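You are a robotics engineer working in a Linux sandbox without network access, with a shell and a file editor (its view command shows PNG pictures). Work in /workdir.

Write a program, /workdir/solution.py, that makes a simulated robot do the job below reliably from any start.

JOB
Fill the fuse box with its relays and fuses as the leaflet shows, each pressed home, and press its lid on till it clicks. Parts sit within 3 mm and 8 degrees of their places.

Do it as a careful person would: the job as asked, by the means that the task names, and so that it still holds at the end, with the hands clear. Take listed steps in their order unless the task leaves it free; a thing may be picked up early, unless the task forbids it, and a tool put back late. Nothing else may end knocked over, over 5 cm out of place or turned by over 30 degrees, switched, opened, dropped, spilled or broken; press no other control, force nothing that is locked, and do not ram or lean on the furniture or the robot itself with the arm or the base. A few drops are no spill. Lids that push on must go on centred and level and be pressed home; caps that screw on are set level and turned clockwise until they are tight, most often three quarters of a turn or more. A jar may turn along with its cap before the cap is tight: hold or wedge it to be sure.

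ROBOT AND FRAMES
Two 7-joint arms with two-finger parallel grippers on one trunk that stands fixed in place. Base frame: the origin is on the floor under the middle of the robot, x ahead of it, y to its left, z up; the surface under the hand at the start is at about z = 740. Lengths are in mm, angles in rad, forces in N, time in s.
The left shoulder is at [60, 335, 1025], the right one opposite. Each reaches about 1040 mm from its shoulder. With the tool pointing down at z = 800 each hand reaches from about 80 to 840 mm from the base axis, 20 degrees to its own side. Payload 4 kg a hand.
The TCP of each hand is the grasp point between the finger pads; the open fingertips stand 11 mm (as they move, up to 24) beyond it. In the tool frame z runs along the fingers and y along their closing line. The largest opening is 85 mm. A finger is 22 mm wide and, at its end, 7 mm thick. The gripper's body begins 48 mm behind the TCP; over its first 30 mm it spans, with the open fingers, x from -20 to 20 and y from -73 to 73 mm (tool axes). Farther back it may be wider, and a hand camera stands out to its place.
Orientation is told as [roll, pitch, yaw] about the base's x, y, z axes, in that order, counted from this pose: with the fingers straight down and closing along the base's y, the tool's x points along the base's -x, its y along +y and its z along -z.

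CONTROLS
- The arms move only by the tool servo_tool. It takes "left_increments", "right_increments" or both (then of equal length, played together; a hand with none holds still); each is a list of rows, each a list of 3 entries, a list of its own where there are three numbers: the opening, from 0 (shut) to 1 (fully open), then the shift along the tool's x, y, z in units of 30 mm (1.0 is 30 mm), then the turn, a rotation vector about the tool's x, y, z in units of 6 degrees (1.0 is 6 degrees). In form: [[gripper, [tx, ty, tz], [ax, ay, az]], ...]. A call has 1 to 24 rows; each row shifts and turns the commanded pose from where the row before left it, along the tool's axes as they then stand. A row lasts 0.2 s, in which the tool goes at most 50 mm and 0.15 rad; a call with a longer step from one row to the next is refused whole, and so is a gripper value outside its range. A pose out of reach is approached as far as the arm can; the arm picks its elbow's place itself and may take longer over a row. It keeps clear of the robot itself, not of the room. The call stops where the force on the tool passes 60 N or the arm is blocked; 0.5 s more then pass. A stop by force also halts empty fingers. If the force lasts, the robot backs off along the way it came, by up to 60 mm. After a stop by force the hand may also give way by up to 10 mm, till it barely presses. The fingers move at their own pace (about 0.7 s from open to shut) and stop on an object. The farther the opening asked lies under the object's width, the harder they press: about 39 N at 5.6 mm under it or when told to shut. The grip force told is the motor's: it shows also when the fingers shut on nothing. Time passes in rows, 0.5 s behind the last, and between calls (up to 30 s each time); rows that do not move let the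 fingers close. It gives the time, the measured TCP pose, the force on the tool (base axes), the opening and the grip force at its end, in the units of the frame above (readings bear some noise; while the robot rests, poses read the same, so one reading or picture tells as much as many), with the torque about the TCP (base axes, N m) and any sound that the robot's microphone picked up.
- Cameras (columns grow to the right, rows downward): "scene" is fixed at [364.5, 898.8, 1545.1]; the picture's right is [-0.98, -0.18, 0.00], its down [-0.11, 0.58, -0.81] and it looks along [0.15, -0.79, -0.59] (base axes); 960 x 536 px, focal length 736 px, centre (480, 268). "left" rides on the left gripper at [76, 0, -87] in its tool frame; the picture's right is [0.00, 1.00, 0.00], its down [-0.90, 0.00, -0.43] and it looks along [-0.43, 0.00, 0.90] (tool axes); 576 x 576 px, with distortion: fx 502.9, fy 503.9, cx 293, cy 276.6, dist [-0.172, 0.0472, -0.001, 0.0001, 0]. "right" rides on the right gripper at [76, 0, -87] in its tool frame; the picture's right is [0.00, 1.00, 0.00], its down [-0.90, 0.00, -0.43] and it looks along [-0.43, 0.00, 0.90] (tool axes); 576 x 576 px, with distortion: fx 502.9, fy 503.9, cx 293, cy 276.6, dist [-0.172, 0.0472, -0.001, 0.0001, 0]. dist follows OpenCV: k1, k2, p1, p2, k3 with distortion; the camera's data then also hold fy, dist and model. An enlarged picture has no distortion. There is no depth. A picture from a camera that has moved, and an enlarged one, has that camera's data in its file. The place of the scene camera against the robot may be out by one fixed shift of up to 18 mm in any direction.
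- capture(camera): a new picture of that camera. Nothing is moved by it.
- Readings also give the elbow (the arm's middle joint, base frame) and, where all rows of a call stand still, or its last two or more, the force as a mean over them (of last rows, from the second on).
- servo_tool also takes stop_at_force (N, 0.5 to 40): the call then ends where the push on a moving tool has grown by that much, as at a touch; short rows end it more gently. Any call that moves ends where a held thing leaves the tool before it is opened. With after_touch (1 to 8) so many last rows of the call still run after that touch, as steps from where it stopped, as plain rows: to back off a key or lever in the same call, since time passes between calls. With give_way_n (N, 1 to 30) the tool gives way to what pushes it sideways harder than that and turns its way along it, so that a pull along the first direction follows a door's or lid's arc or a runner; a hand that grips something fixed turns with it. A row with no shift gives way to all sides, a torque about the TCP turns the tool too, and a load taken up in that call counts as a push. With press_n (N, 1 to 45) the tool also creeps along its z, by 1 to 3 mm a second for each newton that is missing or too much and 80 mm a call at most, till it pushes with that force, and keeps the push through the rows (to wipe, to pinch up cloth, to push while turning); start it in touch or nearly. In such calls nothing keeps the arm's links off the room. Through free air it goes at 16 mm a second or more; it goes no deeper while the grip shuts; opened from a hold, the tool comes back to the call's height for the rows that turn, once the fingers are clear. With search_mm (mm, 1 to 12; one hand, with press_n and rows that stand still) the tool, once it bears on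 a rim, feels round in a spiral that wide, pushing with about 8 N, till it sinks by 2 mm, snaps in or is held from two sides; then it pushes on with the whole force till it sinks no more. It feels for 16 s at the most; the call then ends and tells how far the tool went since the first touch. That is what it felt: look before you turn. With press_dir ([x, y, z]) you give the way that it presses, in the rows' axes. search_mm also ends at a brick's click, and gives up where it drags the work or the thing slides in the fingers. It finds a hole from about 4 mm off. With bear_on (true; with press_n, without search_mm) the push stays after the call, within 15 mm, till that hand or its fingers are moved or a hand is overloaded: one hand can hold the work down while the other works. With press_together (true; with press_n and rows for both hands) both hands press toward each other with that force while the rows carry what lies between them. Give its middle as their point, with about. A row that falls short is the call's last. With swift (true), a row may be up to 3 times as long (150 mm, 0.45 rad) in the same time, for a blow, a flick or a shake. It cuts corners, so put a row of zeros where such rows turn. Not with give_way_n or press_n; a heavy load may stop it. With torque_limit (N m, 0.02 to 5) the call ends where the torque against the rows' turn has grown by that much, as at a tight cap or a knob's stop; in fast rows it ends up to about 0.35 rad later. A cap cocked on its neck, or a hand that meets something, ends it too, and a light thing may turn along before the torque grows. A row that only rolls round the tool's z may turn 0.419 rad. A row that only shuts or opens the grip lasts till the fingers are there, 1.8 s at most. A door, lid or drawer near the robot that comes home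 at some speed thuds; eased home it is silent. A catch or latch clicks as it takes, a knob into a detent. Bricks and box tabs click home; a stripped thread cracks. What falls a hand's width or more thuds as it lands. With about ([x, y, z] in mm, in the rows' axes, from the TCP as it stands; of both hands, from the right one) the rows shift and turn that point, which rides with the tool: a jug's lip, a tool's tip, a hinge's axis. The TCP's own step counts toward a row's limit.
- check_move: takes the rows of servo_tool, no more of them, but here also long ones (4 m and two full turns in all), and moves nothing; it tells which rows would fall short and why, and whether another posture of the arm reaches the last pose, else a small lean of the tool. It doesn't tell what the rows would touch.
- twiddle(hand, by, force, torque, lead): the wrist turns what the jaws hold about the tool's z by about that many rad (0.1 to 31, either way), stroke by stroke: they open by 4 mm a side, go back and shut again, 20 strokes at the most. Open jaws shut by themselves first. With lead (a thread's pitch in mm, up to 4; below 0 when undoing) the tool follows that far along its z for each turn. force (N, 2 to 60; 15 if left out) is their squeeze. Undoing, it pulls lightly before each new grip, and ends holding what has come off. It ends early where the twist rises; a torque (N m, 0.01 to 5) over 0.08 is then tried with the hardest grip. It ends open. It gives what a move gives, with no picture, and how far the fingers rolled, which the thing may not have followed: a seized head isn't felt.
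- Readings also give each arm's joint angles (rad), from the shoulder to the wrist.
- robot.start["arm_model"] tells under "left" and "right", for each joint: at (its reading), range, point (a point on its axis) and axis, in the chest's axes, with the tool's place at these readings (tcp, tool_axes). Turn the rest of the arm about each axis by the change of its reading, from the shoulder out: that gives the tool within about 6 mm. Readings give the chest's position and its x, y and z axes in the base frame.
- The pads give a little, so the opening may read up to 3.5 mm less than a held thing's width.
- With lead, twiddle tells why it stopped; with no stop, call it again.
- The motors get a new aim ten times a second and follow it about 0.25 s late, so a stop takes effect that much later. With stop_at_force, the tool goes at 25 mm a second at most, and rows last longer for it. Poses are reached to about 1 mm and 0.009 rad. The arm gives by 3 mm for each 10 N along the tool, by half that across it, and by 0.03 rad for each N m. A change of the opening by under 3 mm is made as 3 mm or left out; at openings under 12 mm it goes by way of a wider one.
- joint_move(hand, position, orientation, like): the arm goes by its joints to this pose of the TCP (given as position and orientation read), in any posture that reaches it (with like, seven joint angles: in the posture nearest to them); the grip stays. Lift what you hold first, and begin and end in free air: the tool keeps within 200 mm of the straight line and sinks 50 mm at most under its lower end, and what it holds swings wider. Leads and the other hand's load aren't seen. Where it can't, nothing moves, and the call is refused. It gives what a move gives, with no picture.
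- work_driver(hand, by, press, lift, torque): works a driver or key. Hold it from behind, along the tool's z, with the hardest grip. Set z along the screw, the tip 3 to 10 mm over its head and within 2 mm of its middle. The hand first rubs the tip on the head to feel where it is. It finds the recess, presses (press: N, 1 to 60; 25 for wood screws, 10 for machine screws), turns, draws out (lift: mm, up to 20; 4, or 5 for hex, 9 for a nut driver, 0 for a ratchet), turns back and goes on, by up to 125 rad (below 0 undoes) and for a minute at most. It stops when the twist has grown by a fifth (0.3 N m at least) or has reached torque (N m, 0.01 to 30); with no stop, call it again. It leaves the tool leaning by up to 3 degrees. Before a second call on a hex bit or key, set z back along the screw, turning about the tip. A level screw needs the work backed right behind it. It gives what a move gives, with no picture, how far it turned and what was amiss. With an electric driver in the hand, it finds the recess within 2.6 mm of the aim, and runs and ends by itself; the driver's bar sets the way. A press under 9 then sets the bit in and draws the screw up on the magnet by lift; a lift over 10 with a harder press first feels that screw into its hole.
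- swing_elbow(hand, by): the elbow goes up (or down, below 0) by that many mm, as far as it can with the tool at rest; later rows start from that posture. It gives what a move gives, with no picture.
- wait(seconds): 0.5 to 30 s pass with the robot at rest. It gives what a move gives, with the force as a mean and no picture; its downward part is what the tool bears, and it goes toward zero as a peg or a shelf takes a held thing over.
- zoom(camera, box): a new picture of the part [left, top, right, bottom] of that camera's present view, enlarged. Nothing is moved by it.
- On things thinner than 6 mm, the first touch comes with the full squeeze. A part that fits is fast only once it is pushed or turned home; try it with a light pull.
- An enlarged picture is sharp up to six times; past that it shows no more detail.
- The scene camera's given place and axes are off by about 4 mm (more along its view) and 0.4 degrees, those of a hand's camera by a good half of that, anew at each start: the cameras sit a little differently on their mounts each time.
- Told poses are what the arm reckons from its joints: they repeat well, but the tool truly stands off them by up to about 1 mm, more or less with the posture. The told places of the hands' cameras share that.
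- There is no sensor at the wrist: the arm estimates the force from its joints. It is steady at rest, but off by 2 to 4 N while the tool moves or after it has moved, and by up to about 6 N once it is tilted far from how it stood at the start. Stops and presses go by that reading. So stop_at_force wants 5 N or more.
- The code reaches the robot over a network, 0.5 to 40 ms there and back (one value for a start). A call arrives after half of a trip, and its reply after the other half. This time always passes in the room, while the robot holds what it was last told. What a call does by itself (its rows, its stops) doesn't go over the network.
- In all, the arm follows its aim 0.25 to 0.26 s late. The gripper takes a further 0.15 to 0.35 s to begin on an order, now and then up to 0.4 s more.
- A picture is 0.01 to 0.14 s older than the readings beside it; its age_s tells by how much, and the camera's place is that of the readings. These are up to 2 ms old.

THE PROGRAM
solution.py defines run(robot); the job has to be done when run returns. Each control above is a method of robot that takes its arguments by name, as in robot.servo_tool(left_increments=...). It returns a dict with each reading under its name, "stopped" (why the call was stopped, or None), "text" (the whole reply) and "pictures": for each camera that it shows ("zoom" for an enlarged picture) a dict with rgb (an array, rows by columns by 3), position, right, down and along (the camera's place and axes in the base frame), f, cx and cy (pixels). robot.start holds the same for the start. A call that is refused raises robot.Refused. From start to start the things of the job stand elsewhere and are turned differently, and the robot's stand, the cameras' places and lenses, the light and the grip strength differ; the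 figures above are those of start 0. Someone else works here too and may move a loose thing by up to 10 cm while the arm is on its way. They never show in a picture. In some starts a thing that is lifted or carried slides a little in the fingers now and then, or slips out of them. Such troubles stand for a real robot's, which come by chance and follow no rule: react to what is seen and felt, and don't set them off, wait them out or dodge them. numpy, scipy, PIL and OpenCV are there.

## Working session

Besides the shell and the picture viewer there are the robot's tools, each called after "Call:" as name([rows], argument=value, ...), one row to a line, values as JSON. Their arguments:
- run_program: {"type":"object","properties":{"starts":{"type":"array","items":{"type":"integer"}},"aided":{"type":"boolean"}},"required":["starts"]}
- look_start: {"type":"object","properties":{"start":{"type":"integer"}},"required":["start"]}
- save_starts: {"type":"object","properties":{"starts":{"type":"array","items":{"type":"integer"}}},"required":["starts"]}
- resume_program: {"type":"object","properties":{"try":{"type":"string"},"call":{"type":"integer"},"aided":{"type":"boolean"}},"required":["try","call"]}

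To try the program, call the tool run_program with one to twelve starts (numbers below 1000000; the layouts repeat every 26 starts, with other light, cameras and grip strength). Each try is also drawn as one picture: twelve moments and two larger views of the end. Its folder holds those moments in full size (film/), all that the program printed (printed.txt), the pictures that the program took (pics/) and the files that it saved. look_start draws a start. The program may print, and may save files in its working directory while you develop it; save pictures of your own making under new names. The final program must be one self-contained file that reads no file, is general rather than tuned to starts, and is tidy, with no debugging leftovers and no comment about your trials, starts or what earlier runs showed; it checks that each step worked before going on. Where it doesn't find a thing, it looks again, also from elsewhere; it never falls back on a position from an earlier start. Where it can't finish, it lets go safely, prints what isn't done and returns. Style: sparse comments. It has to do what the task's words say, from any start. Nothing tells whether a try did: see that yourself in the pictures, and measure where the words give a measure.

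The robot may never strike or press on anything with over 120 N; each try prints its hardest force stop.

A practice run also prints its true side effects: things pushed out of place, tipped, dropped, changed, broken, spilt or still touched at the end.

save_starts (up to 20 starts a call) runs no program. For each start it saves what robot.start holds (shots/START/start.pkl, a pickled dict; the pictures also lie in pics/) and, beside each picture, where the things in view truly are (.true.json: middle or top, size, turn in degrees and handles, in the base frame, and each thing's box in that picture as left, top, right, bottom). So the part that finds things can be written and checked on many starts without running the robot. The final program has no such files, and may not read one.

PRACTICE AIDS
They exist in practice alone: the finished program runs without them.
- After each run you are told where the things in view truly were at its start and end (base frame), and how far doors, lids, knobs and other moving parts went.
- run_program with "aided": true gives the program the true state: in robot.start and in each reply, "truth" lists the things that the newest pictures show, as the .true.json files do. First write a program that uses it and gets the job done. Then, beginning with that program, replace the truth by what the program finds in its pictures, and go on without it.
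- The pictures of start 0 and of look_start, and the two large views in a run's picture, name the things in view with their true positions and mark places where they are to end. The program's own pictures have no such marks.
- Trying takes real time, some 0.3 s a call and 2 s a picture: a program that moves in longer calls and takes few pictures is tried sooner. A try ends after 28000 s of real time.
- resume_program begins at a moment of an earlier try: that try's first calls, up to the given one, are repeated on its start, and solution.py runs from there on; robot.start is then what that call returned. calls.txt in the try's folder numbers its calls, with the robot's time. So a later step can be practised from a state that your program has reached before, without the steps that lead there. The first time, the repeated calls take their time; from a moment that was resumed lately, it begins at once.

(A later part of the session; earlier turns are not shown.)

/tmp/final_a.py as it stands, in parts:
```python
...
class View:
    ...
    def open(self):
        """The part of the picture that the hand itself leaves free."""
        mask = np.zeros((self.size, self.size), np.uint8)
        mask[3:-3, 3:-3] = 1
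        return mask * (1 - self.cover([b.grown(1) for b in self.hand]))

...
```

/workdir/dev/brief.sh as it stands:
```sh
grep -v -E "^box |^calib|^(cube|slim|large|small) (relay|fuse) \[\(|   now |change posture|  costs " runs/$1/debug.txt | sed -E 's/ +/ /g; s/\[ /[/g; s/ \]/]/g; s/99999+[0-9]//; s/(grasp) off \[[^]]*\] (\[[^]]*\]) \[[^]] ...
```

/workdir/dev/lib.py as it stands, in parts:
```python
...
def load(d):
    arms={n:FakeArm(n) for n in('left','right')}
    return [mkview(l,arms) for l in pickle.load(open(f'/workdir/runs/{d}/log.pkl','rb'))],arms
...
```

Call:
run_program(starts=[52,53,59,61,67,68,69,70,72,73,74,75])

```text
start 52: the program ran to its end; ended at 2062 s after 900 calls; force stops 0; side effects: none; picture: runs/034_start52/film.png
truly, at the start (base frame, mm): black cube relay middle [742.0, -131.0, 754.0], turned 63.0 degrees; green cube relay middle [737.0, 131.0, 754.0], turned -18.0 degrees; black cube relay middle [717.0, -45.0, 762.0], turned 9.0 degrees; grey cube relay middle [663.0, 78.0, 772.0], turned -90.0 degrees; blue slim relay middle [738.0, -226.0, 748.0], turned 87.0 degrees; brown slim relay middle [711.0, 21.0, 756.0], turned 9.0 degrees; large orange fuse middle [604.0, 58.0, 765.0], turned -90.0 degrees; large red fuse middle [496.0, 154.0, 752.0], turned 34.0 degrees; large green fuse middle [600.0, 177.0, 749.0], turned 114.0 degrees; small red fuse middle [590.0, -59.0, 751.0], turned -79.0 degrees; small blue fuse middle [506.0, 93.0, 751.0], turned -137.0 degrees; small yellow fuse middle [519.0, -58.0, 751.0], turned -31.0 degrees; small white fuse middle [541.0, 187.0, 743.0], turned 141.0 degrees; small red fuse middle [482.0, -138.0, 743.0], turned -96.0 degrees; small purple fuse middle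 [450.0, -9.0, 743.0], turned 81.0 degrees; small blue fuse middle [486.0, -112.0, 746.0], turned 140.0 degrees
truly, at the end (base frame, mm): green cube relay middle [643.0, -167.0, 791.0], turned -91.0 degrees; black cube relay middle [643.0, -211.0, 791.0], turned -90.0 degrees; grey cube relay middle [643.0, -255.0, 791.0], turned -90.0 degrees; large orange fuse middle [600.0, -149.0, 784.0], turned 90.0 degrees; large red fuse middle [600.0, -189.0, 784.0], turned -90.0 degrees; large green fuse middle [600.0, -229.0, 784.0], turned 90.0 degrees; small blue fuse middle [561.0, -264.0, 784.0], turned -90.0 degrees; small white fuse middle [562.0, -189.0, 784.0], turned 90.0 degrees; fuse box lid middle [600.0, -189.0, 802.0], turned -90.0 degrees; label feeder middle [626.0, 560.0, 777.0], turned -90.0 degrees; open fuse box middle [606.0, -189.0, 766.0], turned -90.0 degrees; red tape gun middle [538.0, 711.0, 769.0], turned 0.0 degrees; blue kit board middle [605.0, -190.0, 752.0], turned -90.0 degrees

start 53: the program ran to its end; ended at 1923 s after 920 calls; force stops 0; side effects: none; picture: runs/034_start53/film.png
truly, at the start (base frame, mm): black cube relay middle [796.0, 13.0, 754.0], turned 1.0 degrees; green cube relay middle [784.0, 221.0, 756.0], turned 11.0 degrees; black cube relay middle [796.0, 98.0, 754.0], turned -167.0 degrees; grey cube relay middle [779.0, 270.0, 758.0], turned 13.0 degrees; blue slim relay middle [758.0, -48.0, 756.0], turned 24.0 degrees; brown slim relay middle [655.0, 116.0, 772.0], turned -90.0 degrees; large orange fuse middle [538.0, 211.0, 750.0], turned 140.0 degrees; large red fuse middle [678.0, 292.0, 744.0], turned 48.0 degrees; large green fuse middle [654.0, 196.0, 765.0], turned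 -90.0 degrees; small red fuse middle [556.0, 164.0, 751.0], turned 26.0 degrees; small blue fuse middle [496.0, 185.0, 743.0], turned -130.0 degrees; small yellow fuse middle [525.0, -10.0, 743.0], turned -166.0 degrees; small white fuse middle [512.0, 123.0, 743.0], turned 34.0 degrees; small red fuse middle [646.0, 41.0, 751.0], turned 79.0 degrees; small purple fuse middle [633.0, 281.0, 743.0], turned 163.0 degrees; small blue fuse middle [527.0, 146.0, 743.0], turned -161.0 degrees
truly, at the end (base frame, mm): green cube relay middle [692.0, -68.0, 791.0], turned -90.0 degrees; black cube relay middle [692.0, -24.0, 791.0], turned -90.0 degrees; grey cube relay middle [693.0, -156.0, 792.0], turned -91.0 degrees; blue slim relay middle [649.0, -14.0, 791.0], turned -90.0 degrees; brown slim relay middle [649.0, -166.0, 791.0], turned -90.0 degrees; large orange fuse middle [649.0, -49.0, 784.0], turned 90.0 degrees; large red fuse middle [649.0, -89.0, 784.0], turned 90.0 degrees; large green fuse middle [650.0, -130.0, 784.0], turned 90.0 degrees; small red fuse middle [610.0, -115.0, 784.0], turned 90.0 degrees; small blue fuse middle [610.0, -40.0, 784.0], turned -90.0 degrees; small yellow fuse middle [611.0, -65.0, 784.0], turned 90.0 degrees; small white fuse middle [611.0, -90.0, 784.0], turned 90.0 degrees; small red fuse middle [610.0, -15.0, 784.0], turned -90.0 degrees; small purple fuse middle [610.0, -140.0, 784.0], turned 90.0 degrees; small blue fuse middle [611.0, -165.0, 784.0], turned 90.0 degrees; fuse box lid middle [649.0, -90.0, 802.0], turned -90.0 degrees

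start 59: the program ran to its end; ended at 1898 s after 870 calls; force stops 0; side effects: none; picture: runs/034_start59/film.png
truly, at the start (base frame, mm): black cube relay middle [712.0, 50.0, 762.0], turned 14.0 degrees; green cube relay middle [722.0, 171.0, 760.0], turned 0.0 degrees; black cube relay middle [748.0, -69.0, 754.0], turned 34.0 degrees; grey cube relay middle [718.0, 248.0, 762.0], turned -18.0 degrees; blue slim relay middle [707.0, -20.0, 756.0], turned 5.0 degrees; brown slim relay middle [730.0, 95.0, 748.0], turned 100.0 degrees; large orange fuse middle [495.0, 108.0, 754.0], turned -93.0 degrees; large red fuse middle [473.0, 218.0, 746.0], turned 53.0 degrees; large green fuse middle [635.0, 280.0, 747.0], turned -136.0 degrees; small red fuse middle [503.0, 242.0, 751.0], turned -99.0 degrees; small blue fuse middle [550.0, 281.0, 743.0], turned 167.0 degrees; small yellow fuse middle [479.0, -43.0, 743.0], turned -99.0 degrees; small white fuse middle [474.0, 137.0, 743.0], turned -43.0 degrees; small red fuse middle [468.0, -25.0, 743.0], turned 93.0 degrees; small purple fuse middle [590.0, 279.0, 743.0], turned -74.0 degrees; small blue fuse middle [506.0, 294.0, 743.0], turned 59.0 degrees
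truly, at the end (base frame, mm): green cube relay middle [642.0, -67.0, 791.0], turned -90.0 degrees; grey cube relay middle [643.0, -155.0, 791.0], turned -90.0 degrees; brown slim relay middle [600.0, -166.0, 791.0], turned -90.0 degrees; large red fuse middle [599.0, -89.0, 784.0], turned 90.0 degrees; large green fuse middle [599.0, -129.0, 784.0], turned 90.0 degrees; small red fuse middle [560.0, -115.0, 784.0], turned 90.0 degrees; small blue fuse middle [561.0, -165.0, 784.0], turned 90.0 degrees; small purple fuse middle [560.0, -140.0, 784.0], turned 90.0 degrees; small blue fuse middle [560.0, -40.0, 784.0], turned 90.0 degrees; fuse box lid middle [599.0, -90.0, 802.0], turned -90.0 degrees; return label middle [600.0, 660.0, 815.0], turned -90.0 degrees; label feeder middle [626.0, 660.0, 777.0], turned -90.0 degrees; open fuse box middle [605.0, -90.0, 766.0], turned -90.0 degrees

start 61: the program ran to its end; ended at 1769 s after 860 calls; force stops 0; side effects: none; picture: runs/034_start61/film.png
truly, at the start (base frame, mm): black cube relay middle [741.0, 98.0, 754.0], turned 16.0 degrees; green cube relay middle [730.0, 213.0, 756.0], turned 16.0 degrees; black cube relay middle [737.0, -64.0, 754.0], turned 97.0 degrees; grey cube relay middle [660.0, 278.0, 756.0], turned 87.0 degrees; blue slim relay middle [741.0, -19.0, 748.0], turned 92.0 degrees; brown slim relay middle [700.0, 123.0, 756.0], turned -86.0 degrees; large orange fuse middle [526.0, 274.0, 750.0], turned -101.0 degrees; large red fuse middle [581.0, 281.0, 748.0], turned -45.0 degrees; large green fuse middle [394.0, 70.0, 744.0], turned 36.0 degrees; small red fuse middle [449.0, 45.0, 743.0], turned -145.0 degrees; small blue fuse middle [626.0, 281.0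, 743.0], turned 61.0 degrees; small yellow fuse middle [467.0, 234.0, 743.0], turned -64.0 degrees; small white fuse middle [453.0, 267.0, 743.0], turned -39.0 degrees; small red fuse middle [504.0, 180.0, 751.0], turned -144.0 degrees; small purple fuse middle [510.0, 138.0, 751.0], turned 25.0 degrees; small blue fuse middle [466.0, 76.0, 743.0], turned -143.0 degrees
truly, at the end (base frame, mm): green cube relay middle [642.0, -68.0, 792.0], turned -89.0 degrees; grey cube relay middle [642.0, -156.0, 792.0], turned -90.0 degrees; blue slim relay middle [600.0, -14.0, 791.0], turned -90.0 degrees; large orange fuse middle [600.0, -49.0, 784.0], turned -90.0 degrees; large red fuse middle [599.0, -89.0, 784.0], turned 90.0 degrees; large green fuse middle [599.0, -129.0, 784.0], turned -90.0 degrees; small red fuse middle [561.0, -15.0, 784.0], turned -90.0 degrees; small blue fuse middle [561.0, -165.0, 784.0], turned -90.0 degrees; small yellow fuse middle [560.0, -65.0, 784.0], turned 90.0 degrees; small white fuse middle [561.0, -90.0, 784.0], turned 90.0 degrees; small red fuse middle [561.0, -115.0, 784.0], turned 90.0 degrees; small purple fuse middle [560.0, -140.0, 784.0], turned -90.0 degrees; small blue fuse middle [561.0, -40.0, 784.0], turned 90.0 degrees; fuse box lid middle [599.0, -90.0, 802.0], turned -90.0 degrees; label feeder middle [626.0, 660.0, 777.0], turned -90.0 degrees; open fuse box middle [605.0, -90.0, 766.0], turned -90.0 degrees

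start 67: the program ran to its end; ended at 1809 s after 852 calls; force stops 0; side effects: none; picture: runs/034_start67/film.png
truly, at the start (base frame, mm): black cube relay middle [663.0, 128.0, 772.0], turned -90.0 degrees; green cube relay middle [681.0, 279.0, 758.0], turned 79.0 degrees; black cube relay middle [752.0, -36.0, 754.0], turned 115.0 degrees; grey cube relay middle [729.0, 210.0, 759.0], turned -15.0 degrees; blue slim relay middle [751.0, 132.0, 748.0], turned 31.0 degrees; brown slim relay middle [728.0, -107.0, 748.0], turned 74.0 degrees; large orange fuse middle [490.0, 191.0, 747.0], turned -90.0 degrees; large red fuse middle [505.0, 147.0, 752.0], turned 160.0 degrees; large green fuse middle [523.0, 36.0, 752.0], turned 11.0 degrees; small red fuse middle [562.0, 271.0, 747.0], turned 90.0 degrees; small blue fuse middle [448.0, 102.0, 743.0], turned -121.0 degrees; small yellow fuse middle [453.0, 160.0, 743.0], turned -36.0 degrees; small white fuse middle [477.0, -19.0, 743.0], turned 172.0 degrees; small red fuse middle [477.0, 44.0, 743.0], turned 173.0 degrees; small purple fuse middle [491.0, 247.0, 749.0], turned 180.0 degrees; small blue fuse middle [604.0, 277.0, 743.0], turned -147.0 degrees
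truly, at the end (base frame, mm): black cube relay middle [643.0, -111.0, 791.0], turned -90.0 degrees; green cube relay middle [643.0, -68.0, 791.0], turned -90.0 degrees; blue slim relay middle [599.0, -14.0, 791.0], turned -90.0 degrees; large orange fuse middle [599.0, -49.0, 784.0], turned 90.0 degrees; large red fuse middle [600.0, -90.0, 784.0], turned -90.0 degrees; small red fuse middle [561.0, -15.0, 784.0], turned 90.0 degrees; small purple fuse middle [561.0, -140.0, 784.0], turned -90.0 degrees; small blue fuse middle [561.0, -165.0, 784.0], turned -90.0 degrees; fuse box lid middle [600.0, -90.0, 802.0], turned -90.0 degrees; return label middle [600.0, 660.0, 815.0], turned -90.0 degrees; label feeder middle [626.0, 660.0, 777.0], turned -90.0 degrees; open fuse box middle [606.0, -90.0, 766.0], turned -90.0 degrees; blue t-shirt middle [758.0, -592.0, 784.0], its own corners (two of the hem, then the upper outer ends) [[750.0, -498.0, 743.0], [777.0, -602.0, 742.0], [629.0, -511.0, 752.0], [817.0, -523.0, 741.0]], the middle of its top edge [726.0, -702.0, 744.0], 12% lying open

start 68: the program ran to its end; ended at 1932 s after 901 calls; force stops 0; side effects: none; picture: runs/034_start68/film.png
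truly, at the start (base frame, mm): black cube relay middle [791.0, -25.0, 754.0], turned 57.0 degrees; green cube relay middle [713.0, 128.0, 772.0], turned -90.0 degrees; black cube relay middle [794.0, 30.0, 754.0], turned 10.0 degrees; grey cube relay middle [763.0, 111.0, 762.0], turned -20.0 degrees; blue slim relay middle [655.0, -24.0, 772.0], turned -90.0 degrees; brown slim relay middle [795.0, -122.0, 748.0], turned -146.0 degrees; large orange fuse middle [476.0, -152.0, 744.0], turned 125.0 degrees; large red fuse middle [553.0, 47.0, 752.0], turned 31.0 degrees; large green fuse middle [490.0, -67.0, 744.0], turned 57.0 degrees; small red fuse middle [555.0, -27.0, 751.0], turned -108.0 degrees; small blue fuse middle [647.0, -68.0, 751.0], turned 142.0 degrees; small yellow fuse middle [589.0, 179.0, 743.0], turned 54.0 degrees; small white fuse middle [547.0, 178.0, 743.0], turned -115.0 degrees; small red fuse middle [535.0, 16.0, 743.0], turned -69.0 degrees; small purple fuse middle [501.0, 66.0, 743.0], turned -93.0 degrees; small blue fuse middle [652.0, 184.0, 743.0], turned -143.0 degrees
truly, at the end (base frame, mm): black cube relay middle [692.0, -123.0, 791.0], turned -90.0 degrees; green cube relay middle [692.0, -167.0, 791.0], turned -89.0 degrees; black cube relay middle [693.0, -211.0, 791.0], turned -90.0 degrees; grey cube relay middle [693.0, -255.0, 791.0], turned -89.0 degrees; large red fuse middle [649.0, -189.0, 784.0], turned -90.0 degrees; large green fuse middle [650.0, -229.0, 784.0], turned -90.0 degrees; small red fuse middle [610.0, -215.0, 784.0], turned -90.0 degrees; small blue fuse middle [611.0, -265.0, 784.0], turned -90.0 degrees; small yellow fuse middle [610.0, -165.0, 784.0], turned 90.0 degrees; small white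 fuse middle [611.0, -190.0, 784.0], turned 90.0 degrees; small red fuse middle [610.0, -115.0, 784.0], turned 90.0 degrees; small purple fuse middle [611.0, -240.0, 784.0], turned -90.0 degrees; small blue fuse middle [610.0, -140.0, 784.0], turned 90.0 degrees; fuse box lid middle [649.0, -190.0, 802.0], turned -90.0 degrees; return label middle [650.0, 560.0, 815.0], turned -90.0 degrees; label feeder middle [676.0, 560.0, 777.0], turned -90.0 degrees

start 69: the program ran to its end; ended at 1748 s after 842 calls; force stops 0; side effects: none; picture: runs/034_start69/film.png
truly, at the start (base frame, mm): black cube relay middle [663.0, 78.0, 772.0], turned -90.0 degrees; green cube relay middle [711.0, 190.0, 762.0], turned 26.0 degrees; black cube relay middle [716.0, 40.0, 762.0], turned -12.0 degrees; grey cube relay middle [703.0, 121.0, 762.0], turned -7.0 degrees; blue slim relay middle [722.0, -73.0, 754.0], turned 0.0 degrees; brown slim relay middle [731.0, 81.0, 748.0], turned 105.0 degrees; large orange fuse middle [495.0, 152.0, 752.0], turned 125.0 degrees; large red fuse middle [477.0, -34.0, 748.0], turned 142.0 degrees; large green fuse middle [498.0, 60.0, 752.0], turned 135.0 degrees; small red fuse middle [502.0, 94.0, 751.0], turned -126.0 degrees; small blue fuse middle [649.0, 239.0, 743.0], turned 144.0 degrees; small yellow fuse middle [576.0, -10.0, 751.0], turned 164.0 degrees; small white fuse middle [521.0, -8.0, 751.0], turned -168.0 degrees; small red fuse middle [513.0, -95.0, 751.0], turned 10.0 degrees; small purple fuse middle [513.0, 235.0, 743.0], turned -95.0 degrees; small blue fuse middle [470.0, 224.0, 743.0], turned 12.0 degrees
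truly, at the end (base frame, mm): green cube relay middle [643.0, -118.0, 791.0], turned -89.0 degrees; grey cube relay middle [643.0, -206.0, 791.0], turned -90.0 degrees; large orange fuse middle [600.0, -99.0, 784.0], turned -90.0 degrees; large green fuse middle [600.0, -179.0, 784.0], turned 90.0 degrees; small red fuse middle [560.0, -165.0, 784.0], turned 90.0 degrees; small blue fuse middle [561.0, -90.0, 784.0], turned 90.0 degrees; small purple fuse middle [561.0, -190.0, 784.0], turned -90.0 degrees; small blue fuse middle [561.0, -215.0, 784.0], turned 90.0 degrees; fuse box lid middle [600.0, -140.0, 802.0], turned -90.0 degrees; label feeder middle [626.0, 610.0, 777.0], turned -90.0 degrees; open fuse box middle [606.0, -140.0, 766.0], turned -90.0 degrees; blue kit board middle [605.0, -140.0, 752.0], turned -90.0 degrees

start 70: the program ran to its end; ended at 2641 s after 1265 calls; force stops 0; side effects: none; picture: runs/034_start70/film.png
truly, at the start (base frame, mm): black cube relay middle [807.0, 12.0, 754.0], turned -25.0 degrees; green cube relay middle [776.0, 80.0, 758.0], turned 0.0 degrees; black cube relay middle [791.0, -292.0, 754.0], turned 3.0 degrees; grey cube relay middle [713.0, 78.0, 772.0], turned -90.0 degrees; blue slim relay middle [761.0, 24.0, 756.0], turned 1.0 degrees; brown slim relay middle [758.0, -127.0, 756.0], turned -4.0 degrees; large orange fuse middle [554.0, 110.0, 752.0], turned 30.0 degrees; large red fuse middle [436.0, -68.0, 744.0], turned 136.0 degrees; large green fuse middle [484.0, 90.0, 744.0], turned 111.0 degrees; small red fuse middle [695.0, 180.0, 743.0], turned 142.0 degrees; small blue fuse middle [609.0, 185.0, 743.0], turned 109.0 degrees; small yellow fuse middle [521.0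, 183.0, 743.0], turned -130.0 degrees; small white fuse middle [534.0, 157.0, 743.0], turned 94.0 degrees; small red fuse middle [554.0, 37.0, 751.0], turned -105.0 degrees; small purple fuse middle [521.0, -20.0, 743.0], turned -77.0 degrees; small blue fuse middle [567.0, 179.0, 743.0], turned -148.0 degrees
truly, at the end (base frame, mm): black cube relay middle [692.0, -212.0, 792.0], turned -90.0 degrees; green cube relay middle [692.0, -168.0, 791.0], turned -90.0 degrees; black cube relay middle [692.0, -124.0, 791.0], turned -90.0 degrees; grey cube relay middle [692.0, -256.0, 791.0], turned -87.0 degrees; blue slim relay middle [649.0, -113.0, 791.0], turned -90.0 degrees; brown slim relay middle [649.0, -266.0, 791.0], turned -90.0 degrees; large orange fuse middle [649.0, -149.0, 784.0], turned 90.0 degrees; large red fuse middle [649.0, -189.0, 784.0], turned -90.0 degrees; large green fuse middle [649.0, -229.0, 784.0], turned -90.0 degrees; small red fuse middle [610.0, -114.0, 784.0], turned 90.0 degrees; small blue fuse middle [609.0, -139.0, 784.0], turned 90.0 degrees; small yellow fuse middle [610.0, -164.0, 784.0], turned 90.0 degrees; small white fuse middle [610.0, -189.0, 784.0], turned 90.0 degrees; small red fuse middle [610.0, -214.0, 784.0], turned -90.0 degrees; small purple fuse middle [610.0, -239.0, 784.0], turned 90.0 degrees; small blue fuse middle [610.0, -264.0, 784.0], turned 90.0 degrees
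Not done: black lid

start 72: the program ran to its end; ended at 1713 s after 788 calls; force stops 0; side effects: none; picture: runs/034_start72/film.png
truly, at the start (base frame, mm): black cube relay middle [745.0, -281.0, 754.0], turned -9.0 degrees; green cube relay middle [663.0, 128.0, 772.0], turned -90.0 degrees; black cube relay middle [754.0, -44.0, 754.0], turned 141.0 degrees; grey cube relay middle [733.0, 106.0, 758.0], turned 0.0 degrees; blue slim relay middle [605.0, -24.0, 772.0], turned -90.0 degrees; brown slim relay middle [751.0, -130.0, 748.0], turned 9.0 degrees; large orange fuse middle [350.0, 49.0, 744.0], turned 43.0 degrees; large red fuse middle [496.0, -128.0, 752.0], turned 14.0 degrees; large green fuse middle [513.0, -62.0, 752.0], turned -17.0 degrees; small red fuse middle [512.0, 30.0, 751.0], turned 82.0 degrees; small blue fuse middle [495.0, 0.0, 751.0], turned 162.0 degrees; small yellow fuse middle [500.0, 61.0, 751.0], turned 139.0 degrees; small white fuse middle [470.0, 11.0, 743.0], turned 16.0 degrees; small red fuse middle [468.0, -50.0, 743.0], turned -154.0 degrees; small purple fuse middle [459.0, -119.0, 743.0], turned -85.0 degrees; small blue fuse middle [614.0, 178.0, 743.0], turned 5.0 degrees
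truly, at the end (base frame, mm): green cube relay middle [642.0, -168.0, 791.0], turned -91.0 degrees; grey cube relay middle [642.0, -256.0, 792.0], turned -89.0 degrees; blue slim relay middle [599.0, -114.0, 791.0], turned -90.0 degrees; brown slim relay middle [600.0, -266.0, 791.0], turned -90.0 degrees; large green fuse middle [600.0, -230.0, 784.0], turned 90.0 degrees; small red fuse middle [561.0, -215.0, 784.0], turned 90.0 degrees; small blue fuse middle [561.0, -265.0, 784.0], turned 90.0 degrees; small yellow fuse middle [560.0, -165.0, 784.0], turned 90.0 degrees; small white fuse middle [561.0, -190.0, 784.0], turned -90.0 degrees; small red fuse middle [560.0, -115.0, 784.0], turned 90.0 degrees; small blue fuse middle [560.0, -140.0, 784.0], turned 90.0 degrees; fuse box lid middle [599.0, -190.0, 802.0], turned -90.0 degrees; open fuse box middle [605.0, -190.0, 766.0], turned -90.0 degrees; blue kit board middle [605.0, -190.0, 752.0], turned -90.0 degrees

start 73: the program ran to its end; ended at 1868 s after 877 calls; force stops 0; side effects: none; picture: runs/034_start73/film.png
truly, at the start (base frame, mm): black cube relay middle [804.0, -20.0, 754.0], turned 114.0 degrees; green cube relay middle [713.0, 228.0, 772.0], turned -90.0 degrees; black cube relay middle [792.0, 32.0, 754.0], turned -141.0 degrees; grey cube relay middle [768.0, 150.0, 762.0], turned 16.0 degrees; blue slim relay middle [652.0, 32.0, 756.0], turned -64.0 degrees; brown slim relay middle [778.0, -121.0, 751.0], turned 0.0 degrees; large orange fuse middle [552.0, 210.0, 752.0], turned 90.0 degrees; large red fuse middle [648.0, 278.0, 748.0], turned 131.0 degrees; large green fuse middle [550.0, 272.0, 750.0], turned 85.0 degrees; small red fuse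 middle [553.0, 154.0, 751.0], turned 75.0 degrees; small blue fuse middle [516.0, 40.0, 743.0], turned -59.0 degrees; small yellow fuse middle [509.0, 281.0, 743.0], turned -107.0 degrees; small white fuse middle [531.0, 114.0, 743.0], turned -102.0 degrees; small red fuse middle [534.0, -5.0, 745.0], turned 138.0 degrees; small purple fuse middle [605.0, 287.0, 743.0], turned 40.0 degrees; small blue fuse middle [555.0, 65.0, 751.0], turned 36.0 degrees
truly, at the end (base frame, mm): black cube relay middle [692.0, -112.0, 791.0], turned -90.0 degrees; green cube relay middle [692.0, -68.0, 791.0], turned -90.0 degrees; black cube relay middle [692.0, -23.0, 791.0], turned -91.0 degrees; grey cube relay middle [692.0, -156.0, 791.0], turned -91.0 degrees; blue slim relay middle [649.0, -14.0, 791.0], turned -90.0 degrees; large orange fuse middle [649.0, -49.0, 784.0], turned 90.0 degrees; large red fuse middle [649.0, -90.0, 784.0], turned -90.0 degrees; large green fuse middle [649.0, -130.0, 784.0], turned -90.0 degrees; small red fuse middle [611.0, -115.0, 784.0], turned 90.0 degrees; small yellow fuse middle [610.0, -65.0, 784.0], turned -90.0 degrees; small white fuse middle [610.0, -90.0, 784.0], turned 90.0 degrees; small purple fuse middle [611.0, -140.0, 784.0], turned 90.0 degrees; small blue fuse middle [610.0, -165.0, 784.0], turned -90.0 degrees; fuse box lid middle [649.0, -90.0, 802.0], turned -90.0 degrees; return label middle [650.0, 660.0, 815.0], turned -90.0 degrees; label feeder middle [676.0, 660.0, 777.0], turned -90.0 degrees

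start 74: the program ran to its end; ended at 1850 s after 852 calls; force stops 0; side effects: none; picture: runs/034_start74/film.png
truly, at the start (base frame, mm): black cube relay middle [811.0, 34.0, 754.0], turned -10.0 degrees; green cube relay middle [734.0, 239.0, 754.0], turned 58.0 degrees; black cube relay middle [713.0, 28.0, 772.0], turned -90.0 degrees; grey cube relay middle [766.0, 181.0, 762.0], turned -7.0 degrees; blue slim relay middle [767.0, -78.0, 756.0], turned -2.0 degrees; brown slim relay middle [759.0, 72.0, 756.0], turned -17.0 degrees; large orange fuse middle [552.0, 50.0, 752.0], turned 15.0 degrees; large red fuse middle [587.0, -18.0, 752.0], turned -96.0 degrees; large green fuse middle [501.0, -33.0, 744.0], turned 8.0 degrees; small red fuse middle [650.0, 236.0, 743.0], turned 68.0 degrees; small blue fuse middle [525.0, 201.0, 743.0], turned -135.0 degrees; small yellow fuse middle [541.0, 120.0, 749.0], turned -180.0 degrees; small white fuse middle [528.0, 235.0, 743.0], turned -167.0 degrees; small red fuse middle [513.0, 165.0, 743.0], turned -40.0 degrees; small purple fuse middle [622.0, -16.0, 751.0], turned -177.0 degrees; small blue fuse middle [690.0, 222.0, 747.0], turned 74.0 degrees
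truly, at the end (base frame, mm): green cube relay middle [693.0, -117.0, 791.0], turned -91.0 degrees; black cube relay middle [693.0, -161.0, 791.0], turned -90.0 degrees; grey cube relay middle [693.0, -205.0, 791.0], turned -90.0 degrees; large orange fuse middle [650.0, -99.0, 784.0], turned -90.0 degrees; small red fuse middle [611.0, -64.0, 784.0], turned 90.0 degrees; small blue fuse middle [611.0, -214.0, 784.0], turned 90.0 degrees; small yellow fuse middle [611.0, -114.0, 784.0], turned 90.0 degrees; small white fuse middle [611.0, -139.0, 784.0], turned 90.0 degrees; small red fuse middle [611.0, -164.0, 784.0], turned -90.0 degrees; small purple fuse middle [612.0, -189.0, 784.0], turned 90.0 degrees; small blue fuse middle [611.0, -89.0, 784.0], turned -90.0 degrees; fuse box lid middle [650.0, -139.0, 802.0], turned -90.0 degrees; return label middle [650.0, 610.0, 815.0], turned -90.0 degrees; label feeder middle [676.0, 610.0, 777.0], turned -90.0 degrees; open fuse box middle [656.0, -139.0, 766.0], turned -90.0 degrees

start 75: the program ran to its end; ended at 1957 s after 927 calls; force stops 0; side effects: none; picture: runs/034_start75/film.png
truly, at the start (base frame, mm): black cube relay middle [749.0, -121.0, 754.0], turned 138.0 degrees; green cube relay middle [730.0, 69.0, 758.0], turned 8.0 degrees; black cube relay middle [736.0, 4.0, 756.0], turned 28.0 degrees; grey cube relay middle [735.0, 155.0, 754.0], turned -77.0 degrees; blue slim relay middle [667.0, -60.0, 756.0], turned 31.0 degrees; brown slim relay middle [725.0, -282.0, 752.0], turned 0.0 degrees; large orange fuse middle [499.0, -98.0, 752.0], turned 43.0 degrees; large red fuse middle [614.0, 186.0, 746.0], turned -23.0 degrees; large green fuse middle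 [476.0, 134.0, 748.0], turned 33.0 degrees; small red fuse middle [465.0, -53.0, 743.0], turned 73.0 degrees; small blue fuse middle [481.0, 63.0, 743.0], turned 54.0 degrees; small yellow fuse middle [473.0, 33.0, 743.0], turned -160.0 degrees; small white fuse middle [458.0, 173.0, 743.0], turned 146.0 degrees; small red fuse middle [507.0, 179.0, 743.0], turned 105.0 degrees; small purple fuse middle [451.0, -148.0, 743.0], turned 171.0 degrees; small blue fuse middle [507.0, 22.0, 751.0], turned 6.0 degrees
truly, at the end (base frame, mm): black cube relay middle [643.0, -124.0, 791.0], turned -91.0 degrees; green cube relay middle [643.0, -168.0, 791.0], turned -90.0 degrees; black cube relay middle [643.0, -212.0, 791.0], turned -89.0 degrees; grey cube relay middle [643.0, -256.0, 791.0], turned -89.0 degrees; blue slim relay middle [600.0, -114.0, 791.0], turned -90.0 degrees; brown slim relay middle [600.0, -266.0, 791.0], turned -90.0 degrees; large orange fuse middle [600.0, -150.0, 784.0], turned 90.0 degrees; large red fuse middle [600.0, -189.0, 784.0], turned -90.0 degrees; large green fuse middle [600.0, -229.0, 784.0], turned -90.0 degrees; small red fuse middle [561.0, -215.0, 784.0], turned 90.0 degrees; small blue fuse middle [422.0, 44.0, 743.0], turned 53.0 degrees; small yellow fuse middle [561.0, -165.0, 784.0], turned 90.0 degrees; small white fuse middle [561.0, -190.0, 784.0], turned 90.0 degrees; small red fuse middle [561.0, -115.0, 784.0], turned 90.0 degrees; small purple fuse middle [561.0, -240.0, 784.0], turned -90.0 degrees; small blue fuse middle [561.0, -265.0, 784.0], turned 90.0 degrees
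Not done: blue small fuse, black lid
```

```bash
cd /workdir; bash dev/brief.sh 034_start70 | sed -n '/^lid/,$p' | grep -v "free" | head -50; echo; grep -m1 ^found runs/034_start70/debug.txt | tail -c 80
```

```text
lid t 2182.4
 #62 study [0.84 0.39 0.05] turn [0.4 -0.04 0.55] flip 0 match 0.59 lead 0.067
 pick right 0.7 w 18.0 bite 13.2 spare 5.5 tilt 15.0
 grasp [-0.39 0.01 -1.73] width 18.0 of 18.0 asked 0 grip 37.1 False
 travel stopped right stopped in row 17 (right hand): the held thing left the tool; the commanded pose is now the measured one [649.31 -184.95 886.1] 
 TROUBLE the black lid has slipped out of the fingers 2203.0 
 #63 study [-0.26 -4.05 6.06] turn [-0.12 0.17 -5.77] flip 180 match 0.16 lead 0.000
 #64 study [0.46 8.66 5.86] turn [0.04 -0.04 1.85] flip 180 match 0.35 lead 0.005
 #65 study [6.4 0.45 6.55] turn [0.32 0.04 0.76] flip 179 match 0.19 lead 0.007
 #66 study [0.11 1.53 35.25] turn [0.27 -0.46 2.05] flip 0 match -0.12 lead 0.002
 #67 study [10.26 2.01 5.2] turn [-0.23 0.7 9.22] flip 179 match 0.11 lead 0.008
 TROUBLE the black lid is not in sight 2631.6 
END 2640.9 cpu 254.948504635 rss 385

se', [570.0, 180.0, 743.0], 0.54), ('black lid', [751.0, -429.0, 769.0], 0.91)]
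```

```bash
cd /workdir; bash dev/brief.sh 034_start75 | awk '/^blue small fuse/{p=1} /^(red|yellow|white|purple) small/{p=0} p' | grep -v " free" | head -70
```

```text
blue small fuse [504.29 22.92 749.98] t 1433.9
 #39 study [-0.33 -1. 0.2] turn [-0.13 0.21 -0.42] flip 179 match 0.66 lead 0.100
 pick left 6.7 w 19.1 bite 4.2 spare 5.5 tilt 0.0
 grasp [0.03 0.23 -0.31] width 19.2 of 19.1 asked 16.1 grip 16.9 False
 put down [395.68 10.79 764.85] 79.0
 #40 study [0.11 1.63 -0.18] turn [-0.05 0.15 -0.18] flip 0 match 0.63 lead 0.100
 pick left 3.4 w 19.1 bite 4.1 spare 5.5 tilt 0.0
 grasp [-0.07 -0.49 0.03] width 19.2 of 19.1 asked 16.3 grip 17.5 False
 #41 held [-1.41 -0.12 1.06] turn [0.11 -3.3 0.6] flip 180 match 0.89 lead 0.084
 hand over to right 2.6 w 5.1 bite 4.7 giver bite 2.5
 grasp [-0.14 0.27 0.11] width 5.1 of 5.1 asked 0 grip 27.7 False
 box [-0.06 -0.97 -0.18] [-0.94 1.31 2.16] 0.43
 over [0.4 0.19 -13.36] [5.96 5.87 -4.99] tilt 1.0 bite 5.1 grip 27.0
 touch 8.6 of 9.4 [0.2, -0.5, 2.4] False
 search 1.3 [0.2, 0.1, 1.5] [0.61 -0.02 0.01] : it sank and bears again, or is held fro True 1531.3
blue small fuse [479.07 60.87 741.89] t 1534.1
 #42 study [-0.61 -1.16 0.68] turn [-0.09 -0.3 0.16] flip 179 match 0.79 lead 0.100
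 pick right 7.8 rough w 24.0 bite 3.3 spare 5.5 tilt 0.0
 grasp [-0.01 0.39 -0.41] width 21.6 of 24.0 asked 18.5 grip 17.2 False
 put down [412.34 37.69 764.86] 75.0
 travel stopped left None [391.92 0.84 816.13] [389. 88.5 881.9] [545.38 47.22 78.04 -2.63] [1.58, 0.719, 0.866, 1.845, 0.047, 0.906, -1.934]
 travel stopped left None [391.92 0.84 816.13] [391.2 26.8 836.4] [545.38 47.22 78.04 -2.63] [1.592, 0.939, 0.796, 1.639, 0.028, 1.005, -1.97]
 travel stopped left None [391.92 0.84 816.13] [408.6 110.6 896.4] [545.38 47.22 78.04 -2.63] [1.332, 0.574, 0.583, 1.855, 0.279, 0.913, -2.112]
 TROUBLE the left hand does not get there 1604.6 
 travel stopped left None [391.92 0.84 816.13] [408.4 110.4 896.4] [545.38 47.22 78.04 -2.63] [1.332, 0.574, 0.583, 1.855, 0.278, 0.915, -2.112]
 travel stopped left None [391.92 0.84 816.13] [408.4 110.4 896.4] [545.38 47.22 78.04 -2.63] [1.332, 0.574, 0.583, 1.855, 0.278, 0.915, -2.112]
 travel stopped left None [391.92 0.84 816.13] [407.9 110.3 896.7] [545.38 47.22 78.04 -2.63] [1.393, 0.597, 0.675, 1.855, 0.213, 0.906, -2.051]
 TROUBLE the left hand does not get there 1618.7 
 travel stopped left None [391.92 0.84 816.13] [408.1 110.6 896.8] [545.38 47.22 78.04 -2.63] [1.391, 0.595, 0.675, 1.857, 0.213, 0.904, -2.049]
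 travel stopped left None [391.92 0.84 816.13] [408.1 110.6 896.8] [545.38 47.22 78.04 -2.63] [1.391, 0.595, 0.675, 1.857, 0.213, 0.904, -2.051]
 travel stopped left None [391.92 0.84 816.13] [408.6 110.2 895.5] [545.38 47.22 78.04 -2.63] [1.381, 0.599, 0.665, 1.852, 0.216, 0.909, -2.053]
 TROUBLE the left hand does not get there 1634.7 
 travel stopped left None [391.92 0.84 816.13] [408.5 110.3 895.3] [545.38 47.22 78.04 -2.63] [1.381, 0.597, 0.665, 1.852, 0.215, 0.909, -2.053]
 travel stopped left None [391.92 0.84 816.13] [408.5 110.3 895.3] [545.38 47.22 78.04 -2.63] [1.381, 0.597, 0.665, 1.852, 0.215, 0.909, -2.053]
 travel stopped left None [391.92 0.84 816.13] [407.1 109.6 896.1] [545.38 47.22 78.04 -2.63] [1.386, 0.595, 0.667, 1.855, 0.215, 0.908, -2.051]
 TROUBLE the left hand does not get there 1650.4 
 travel stopped left None [391.92 0.84 816.13] [407.5 110.1 896.1] [545.38 47.22 78.04 -2.63] [1.386, 0.595, 0.668, 1.855, 0.215, 0.906, -2.051]
 travel stopped left None [391.92 0.84 816.13] [407.5 110.1 896.1] [545.38 47.22 78.04 -2.63] [1.386, 0.595, 0.668, 1.855, 0.215, 0.906, -2.051]
 travel stopped left None [391.92 0.84 816.13] [407.1 109.5 896.6] [545.38 47.22 78.04 -2.63] [1.335, 0.574, 0.586, 1.855, 0.272, 0.916, -2.112]
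 TROUBLE the left hand does not get there 1666.0 
 travel stopped left None [391.92 0.84 816.13] [407.4 110.5 896.4] [545.38 47.22 78.04 -2.63] [1.335, 0.574, 0.586, 1.857, 0.274, 0.915, -2.112]
 travel stopped left None [391.92 0.84 816.13] [407.4 110.5 896.4] [545.38 47.22 78.04 -2.63] [1.335, 0.574, 0.586, 1.857, 0.274, 0.915, -2.112]
 travel stopped left None [391.92 0.84 816.13] [407.8 110.2 897.6] [545.38 47.22 78.04 -2.63] [1.389, 0.59, 0.668, 1.859, 0.222, 0.904, -2.063]
 TROUBLE the left hand does not get there 1680.2 
 travel stopped left None [391.92 0.84 816.13] [407.9 109.2 896.5] [545.38 47.22 78.04 -2.63] [1.389, 0.593, 0.667, 1.857, 0.22, 0.902, -2.063]
 travel stopped left None [391.92 0.84 816.13] [407.9 109.2 896.6] [545.38 47.22 78.04 -2.63] [1.389, 0.593, 0.667, 1.857, 0.22, 0.902, -2.063]
 travel stopped left None [391.92 0.84 816.13] [407.6 110. 895.6] [545.38 47.22 78.04 -2.63] [1.309, 0.569, 0.545, 1.855, 0.304, 0.918, -2.138]
 TROUBLE the left hand does not get there 1696.0 
 travel stopped left None [391.92 0.84 816.13] [407.7 110.5 895.8] [545.38 47.22 78.04 -2.63] [1.307, 0.567, 0.545, 1.857, 0.302, 0.918, -2.136]
 travel stopped left None [391.92 0.84 816.13] [407.7 110.5 895.7] [545.38 47.22 78.04 -2.63] [1.307, 0.567, 0.545, 1.857, 0.302, 0.918, -2.136]
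 travel stopped left None [391.92 0.84 816.13] [407.5 110.2 897.1] [545.38 47.22 78.04 -2.63] [1.307, 0.567, 0.543, 1.854, 0.304, 0.925, -2.136]
 TROUBLE the left hand does not get there 1710.0 
blue small fuse [420.16 40.21 742.67] t 1710.0
 travel stopped left None [391.92 0.84 816.13] [407.6 110.6 897.2] [545.38 47.22 78.04 -2.63] [1.307, 0.565, 0.543, 1.855, 0.304, 0.923, -2.136]
 travel stopped left None [391.92 0.84 816.13] [407.6 110.6 897.2] [545.38 47.22 78.04 -2.63] [1.307, 0.565, 0.543, 1.855, 0.304, 0.923, -2.136]
 travel stopped left None [391.92 0.84 816.13] [407.9 110.1 895.8] [545.38 47.22 78.04 -2.63] [1.379, 0.595, 0.66, 1.852, 0.218, 0.909, -2.054]
 TROUBLE the left hand does not get there 1724.6 
 travel stopped left None [391.92 0.84 816.13] [408. 109.9 896.2] [545.38 47.22 78.04 -2.63] [1.377, 0.593, 0.66, 1.852, 0.218, 0.911, -2.053]
 travel stopped left None [391.92 0.84 816.13] [408. 109.9 896.3] [545.38 47.22 78.04 -2.63] [1.377, 0.592, 0.66, 1.852, 0.218, 0.911, -2.053]
 travel stopped left None [391.92 0.84 816.13] [409.1 109.8 897.5] [545.38 47.22 78.04 -2.63] [1.396, 0.595, 0.684, 1.855, 0.208, 0.902, -2.042]
 TROUBLE the left hand does not get there 1740.6 
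 travel stopped left None [391.92 0.84 816.13] [409.1 110.2 897.6] [545.38 47.22 78.04 -2.63] [1.395, 0.593, 0.684, 1.857, 0.208, 0.901, -2.042]
 travel stopped left None [391.92 0.84 816.13] [409.1 110.2 897.6] [545.38 47.22 78.04 -2.63] [1.395, 0.593, 0.684, 1.857, 0.208, 0.901, -2.042]
 travel stopped left None [391.92 0.84 816.13] [407.9 109.7 897.2] [545.38 47.22 78.04 -2.63] [1.414, 0.604, 0.712, 1.855, 0.183, 0.904, -2.018]
 TROUBLE the left hand does not get there 1756.7 
 travel stopped left None [391.92 0.84 816.13] [408.1 110. 897.5] [545.38 47.22 78.04 -2.63] [1.414, 0.602, 0.714, 1.855, 0.185, 0.902, -2.018]
 travel stopped left None [391.92 0.84 816.13] [408.1 110. 897.5] [545.38 47.22 78.04 -2.63] [1.414, 0.602, 0.714, 1.855, 0.185, 0.902, -2.018]
 travel stopped left None [391.92 0.84 816.13] [408. 110.3 896.5] [545.38 47.22 78.04 -2.63] [1.332, 0.576, 0.581, 1.854, 0.278, 0.918, -2.117]
 TROUBLE the left hand does not get there 1772.5 
 travel stopped left None [391.92 0.84 816.13] [408.1 110.8 896.6] [545.38 47.22 78.04 -2.63] [1.33, 0.574, 0.581, 1.854, 0.278, 0.916, -2.117]
```

```bash
cd /workdir; python - <<'E'
import pickle,numpy as np
np.set_printoptions(precision=2,suppress=True,linewidth=200)
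C=pickle.load(open('runs/034_start75/calls.pkl','rb'))
for c in C:
    st=c['st']
    if 1583<st['time']<1611:
        k=c['k']; n=len(k.get('left_increments',k.get('right_increments',[])))
        print(c['n'],c['control'],[a for a in k][0],n,k.get('by',''),st['time'],st['left_position'],st['left_elbow'],st['left_joint angles'],{a:str(b)[:230] for a,b in st.items() if not a.startswith(('left_','right_','chest','time')) and b})
st0=pickle.load(open('shots/0/start.pkl','rb')); print(st0['arm_model']['left']['range'])
E
grep -A16 "^lid t" runs/034_start70/debug.txt | cut -c1-220 | grep -v study
```

```text
757 servo_tool right_increments 3  1583.3 [381.9, 399.5, 930.2] [130.9, 433.9, 1425.9] [-0.909, 0.316, -0.862, 2.025, 0.297, 0.932, -1.676] {"right joints allow a turn about the tool's z of": '[3.142, -4.189]'}
758 servo_tool left_increments 14  1590.2 [389.0, 88.5, 881.9] [65.0, 49.0, 1337.7] [1.58, 0.719, 0.866, 1.845, 0.047, 0.906, -1.934] {'left hand out of reach, approached as far as the arm can': "row 9 (row 9: the arm would meet the robot's body; short by 43.0 mm and 0.105 rad)", "left joints allow a turn about the tool's z of": '[0.0, -0.524]'}
759 swing_elbow hand 0 33.566284569142454 1591.1 [389.2, 88.9, 882.1] [65.0, 50.0, 1338.9] [1.578, 0.717, 0.866, 1.847, 0.047, 0.906, -1.934] {'left hand out of reach, approached as far as the arm can': 'row 1'}
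760 servo_tool left_increments 5  1592.2 [391.2, 26.8, 836.4] [59.9, -12.0, 1270.0] [1.592, 0.939, 0.796, 1.639, 0.028, 1.005, -1.97] {'left hand out of reach, approached as far as the arm can': 'row 3 (row 3: the arm would meet the other arm; short by 34.0 mm and 0.07 rad)', "left joints allow a turn about the tool's z of": '[0.0, -0.524]'}
761 servo_tool left_increments 7  1593.0 [391.5, 27.3, 836.8] [60.2, -11.9, 1271.1] [1.59, 0.935, 0.796, 1.641, 0.028, 1.004, -1.97] {'left hand out of reach, approached as far as the arm can': 'row 1 (row 1: the arm would meet the other arm; short by 29.0 mm and 0.0 rad)', "left joints allow a turn about the tool's z of": '[0.0, -0.524]'}
762 joint_move hand 0  1599.5 [449.9, 400.0, 969.7] [170.8, 431.0, 1418.1] [-0.691, 0.374, -0.691, 1.756, 0.26, 1.112, -1.655] {}
763 servo_tool left_increments 15  1604.6 [408.6, 110.6, 896.4] [121.0, 106.1, 1375.8] [1.332, 0.574, 0.583, 1.855, 0.279, 0.913, -2.112] {'left hand out of reach, approached as far as the arm can': "row 9 (row 9: the arm would meet the robot's body; short by 31.0 mm and 0.07 rad)", "left joints allow a turn about the tool's z of": '[0.0, -1.396]'}
764 servo_tool left_increments 6  1606.1 [408.4, 110.4, 896.4] [121.0, 106.1, 1375.8] [1.332, 0.574, 0.583, 1.855, 0.278, 0.915, -2.112] {'left hand out of reach, approached as far as the arm can': 'row 1 (row 1: the arm would meet the other arm; short by 34.0 mm and 0.07 rad)', "left joints allow a turn about the tool's z of": '[0.0, -1.396]'}
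765 servo_tool left_increments 6  1606.9 [408.4, 110.4, 896.4] [121.0, 106.1, 1375.8] [1.332, 0.574, 0.583, 1.855, 0.278, 0.915, -2.112] {'left hand out of reach, approached as far as the arm can': 'row 1 (row 1: the arm would meet the other arm; short by 34.0 mm and 0.07 rad)', "left joints allow a turn about the tool's z of": '[0.0, -1.396]'}
766 servo_tool left_increments 6  1607.6 [408.4, 110.4, 896.4] [121.0, 106.1, 1375.8] [1.332, 0.574, 0.583, 1.855, 0.278, 0.915, -2.112] {'left hand out of reach, approached as far as the arm can': 'row 1 (row 1: the arm would meet the other arm; short by 29.0 mm and 0.0 rad)', "left joints allow a turn about the tool's z of": '[0.0, -1.396]'}
[[-3.05433, 3.05433], [-2.19911, 2.19911], [-3.05433, 3.05433], [0.03491, 2.53073], [-3.05433, 3.05433], [-2.04204, 2.04204], [-3.05433, 3.05433]]
lid t 2182.4
      free 0.58 flat 0.59 [0. 0.] askew 0.0 dz 0.3
  pick right 0.7  w 18.0 bite 13.2 spare 5.5 tilt 15.0
   grasp off [ 0.17 -0.3   0.29] [-0.39  0.01 -1.73] [-0.37  0.28 -2.36] F [1.3, 2.3, 3.0] [0.1, 1.9, 3.6] width 18.0 of 18.0 asked 0 grip 37.1 False
  costs [   6.     0.5 1000. ] doubt 0
   travel stopped right stopped in row 17 (right hand): the held thing left the tool; the commanded pose is now the measured one [ 649.31 -184.95  886.1 ] [ 700.3 -277.2  906.7] [653.29  40.94  85.39  -0.9 ] [-0.126, 0.9
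  TROUBLE the black lid has slipped out of the fingers 2203.0 
      free 0.16 flat 0.16 [0. 0.] askew 0.0 dz -0.2
      free 0.37 flat 0.35 [0. 0.] askew 1.0 dz -0.3
      free 0.2 flat 0.19 [0. 0.] askew 0.0 dz -0.5
      free 0.3 flat -0.12 [0.18 0.  ] askew 3.0 dz -46.1
      free 0.1 flat 0.11 [0.01 0.  ] askew 3.0 dz 2.5
```

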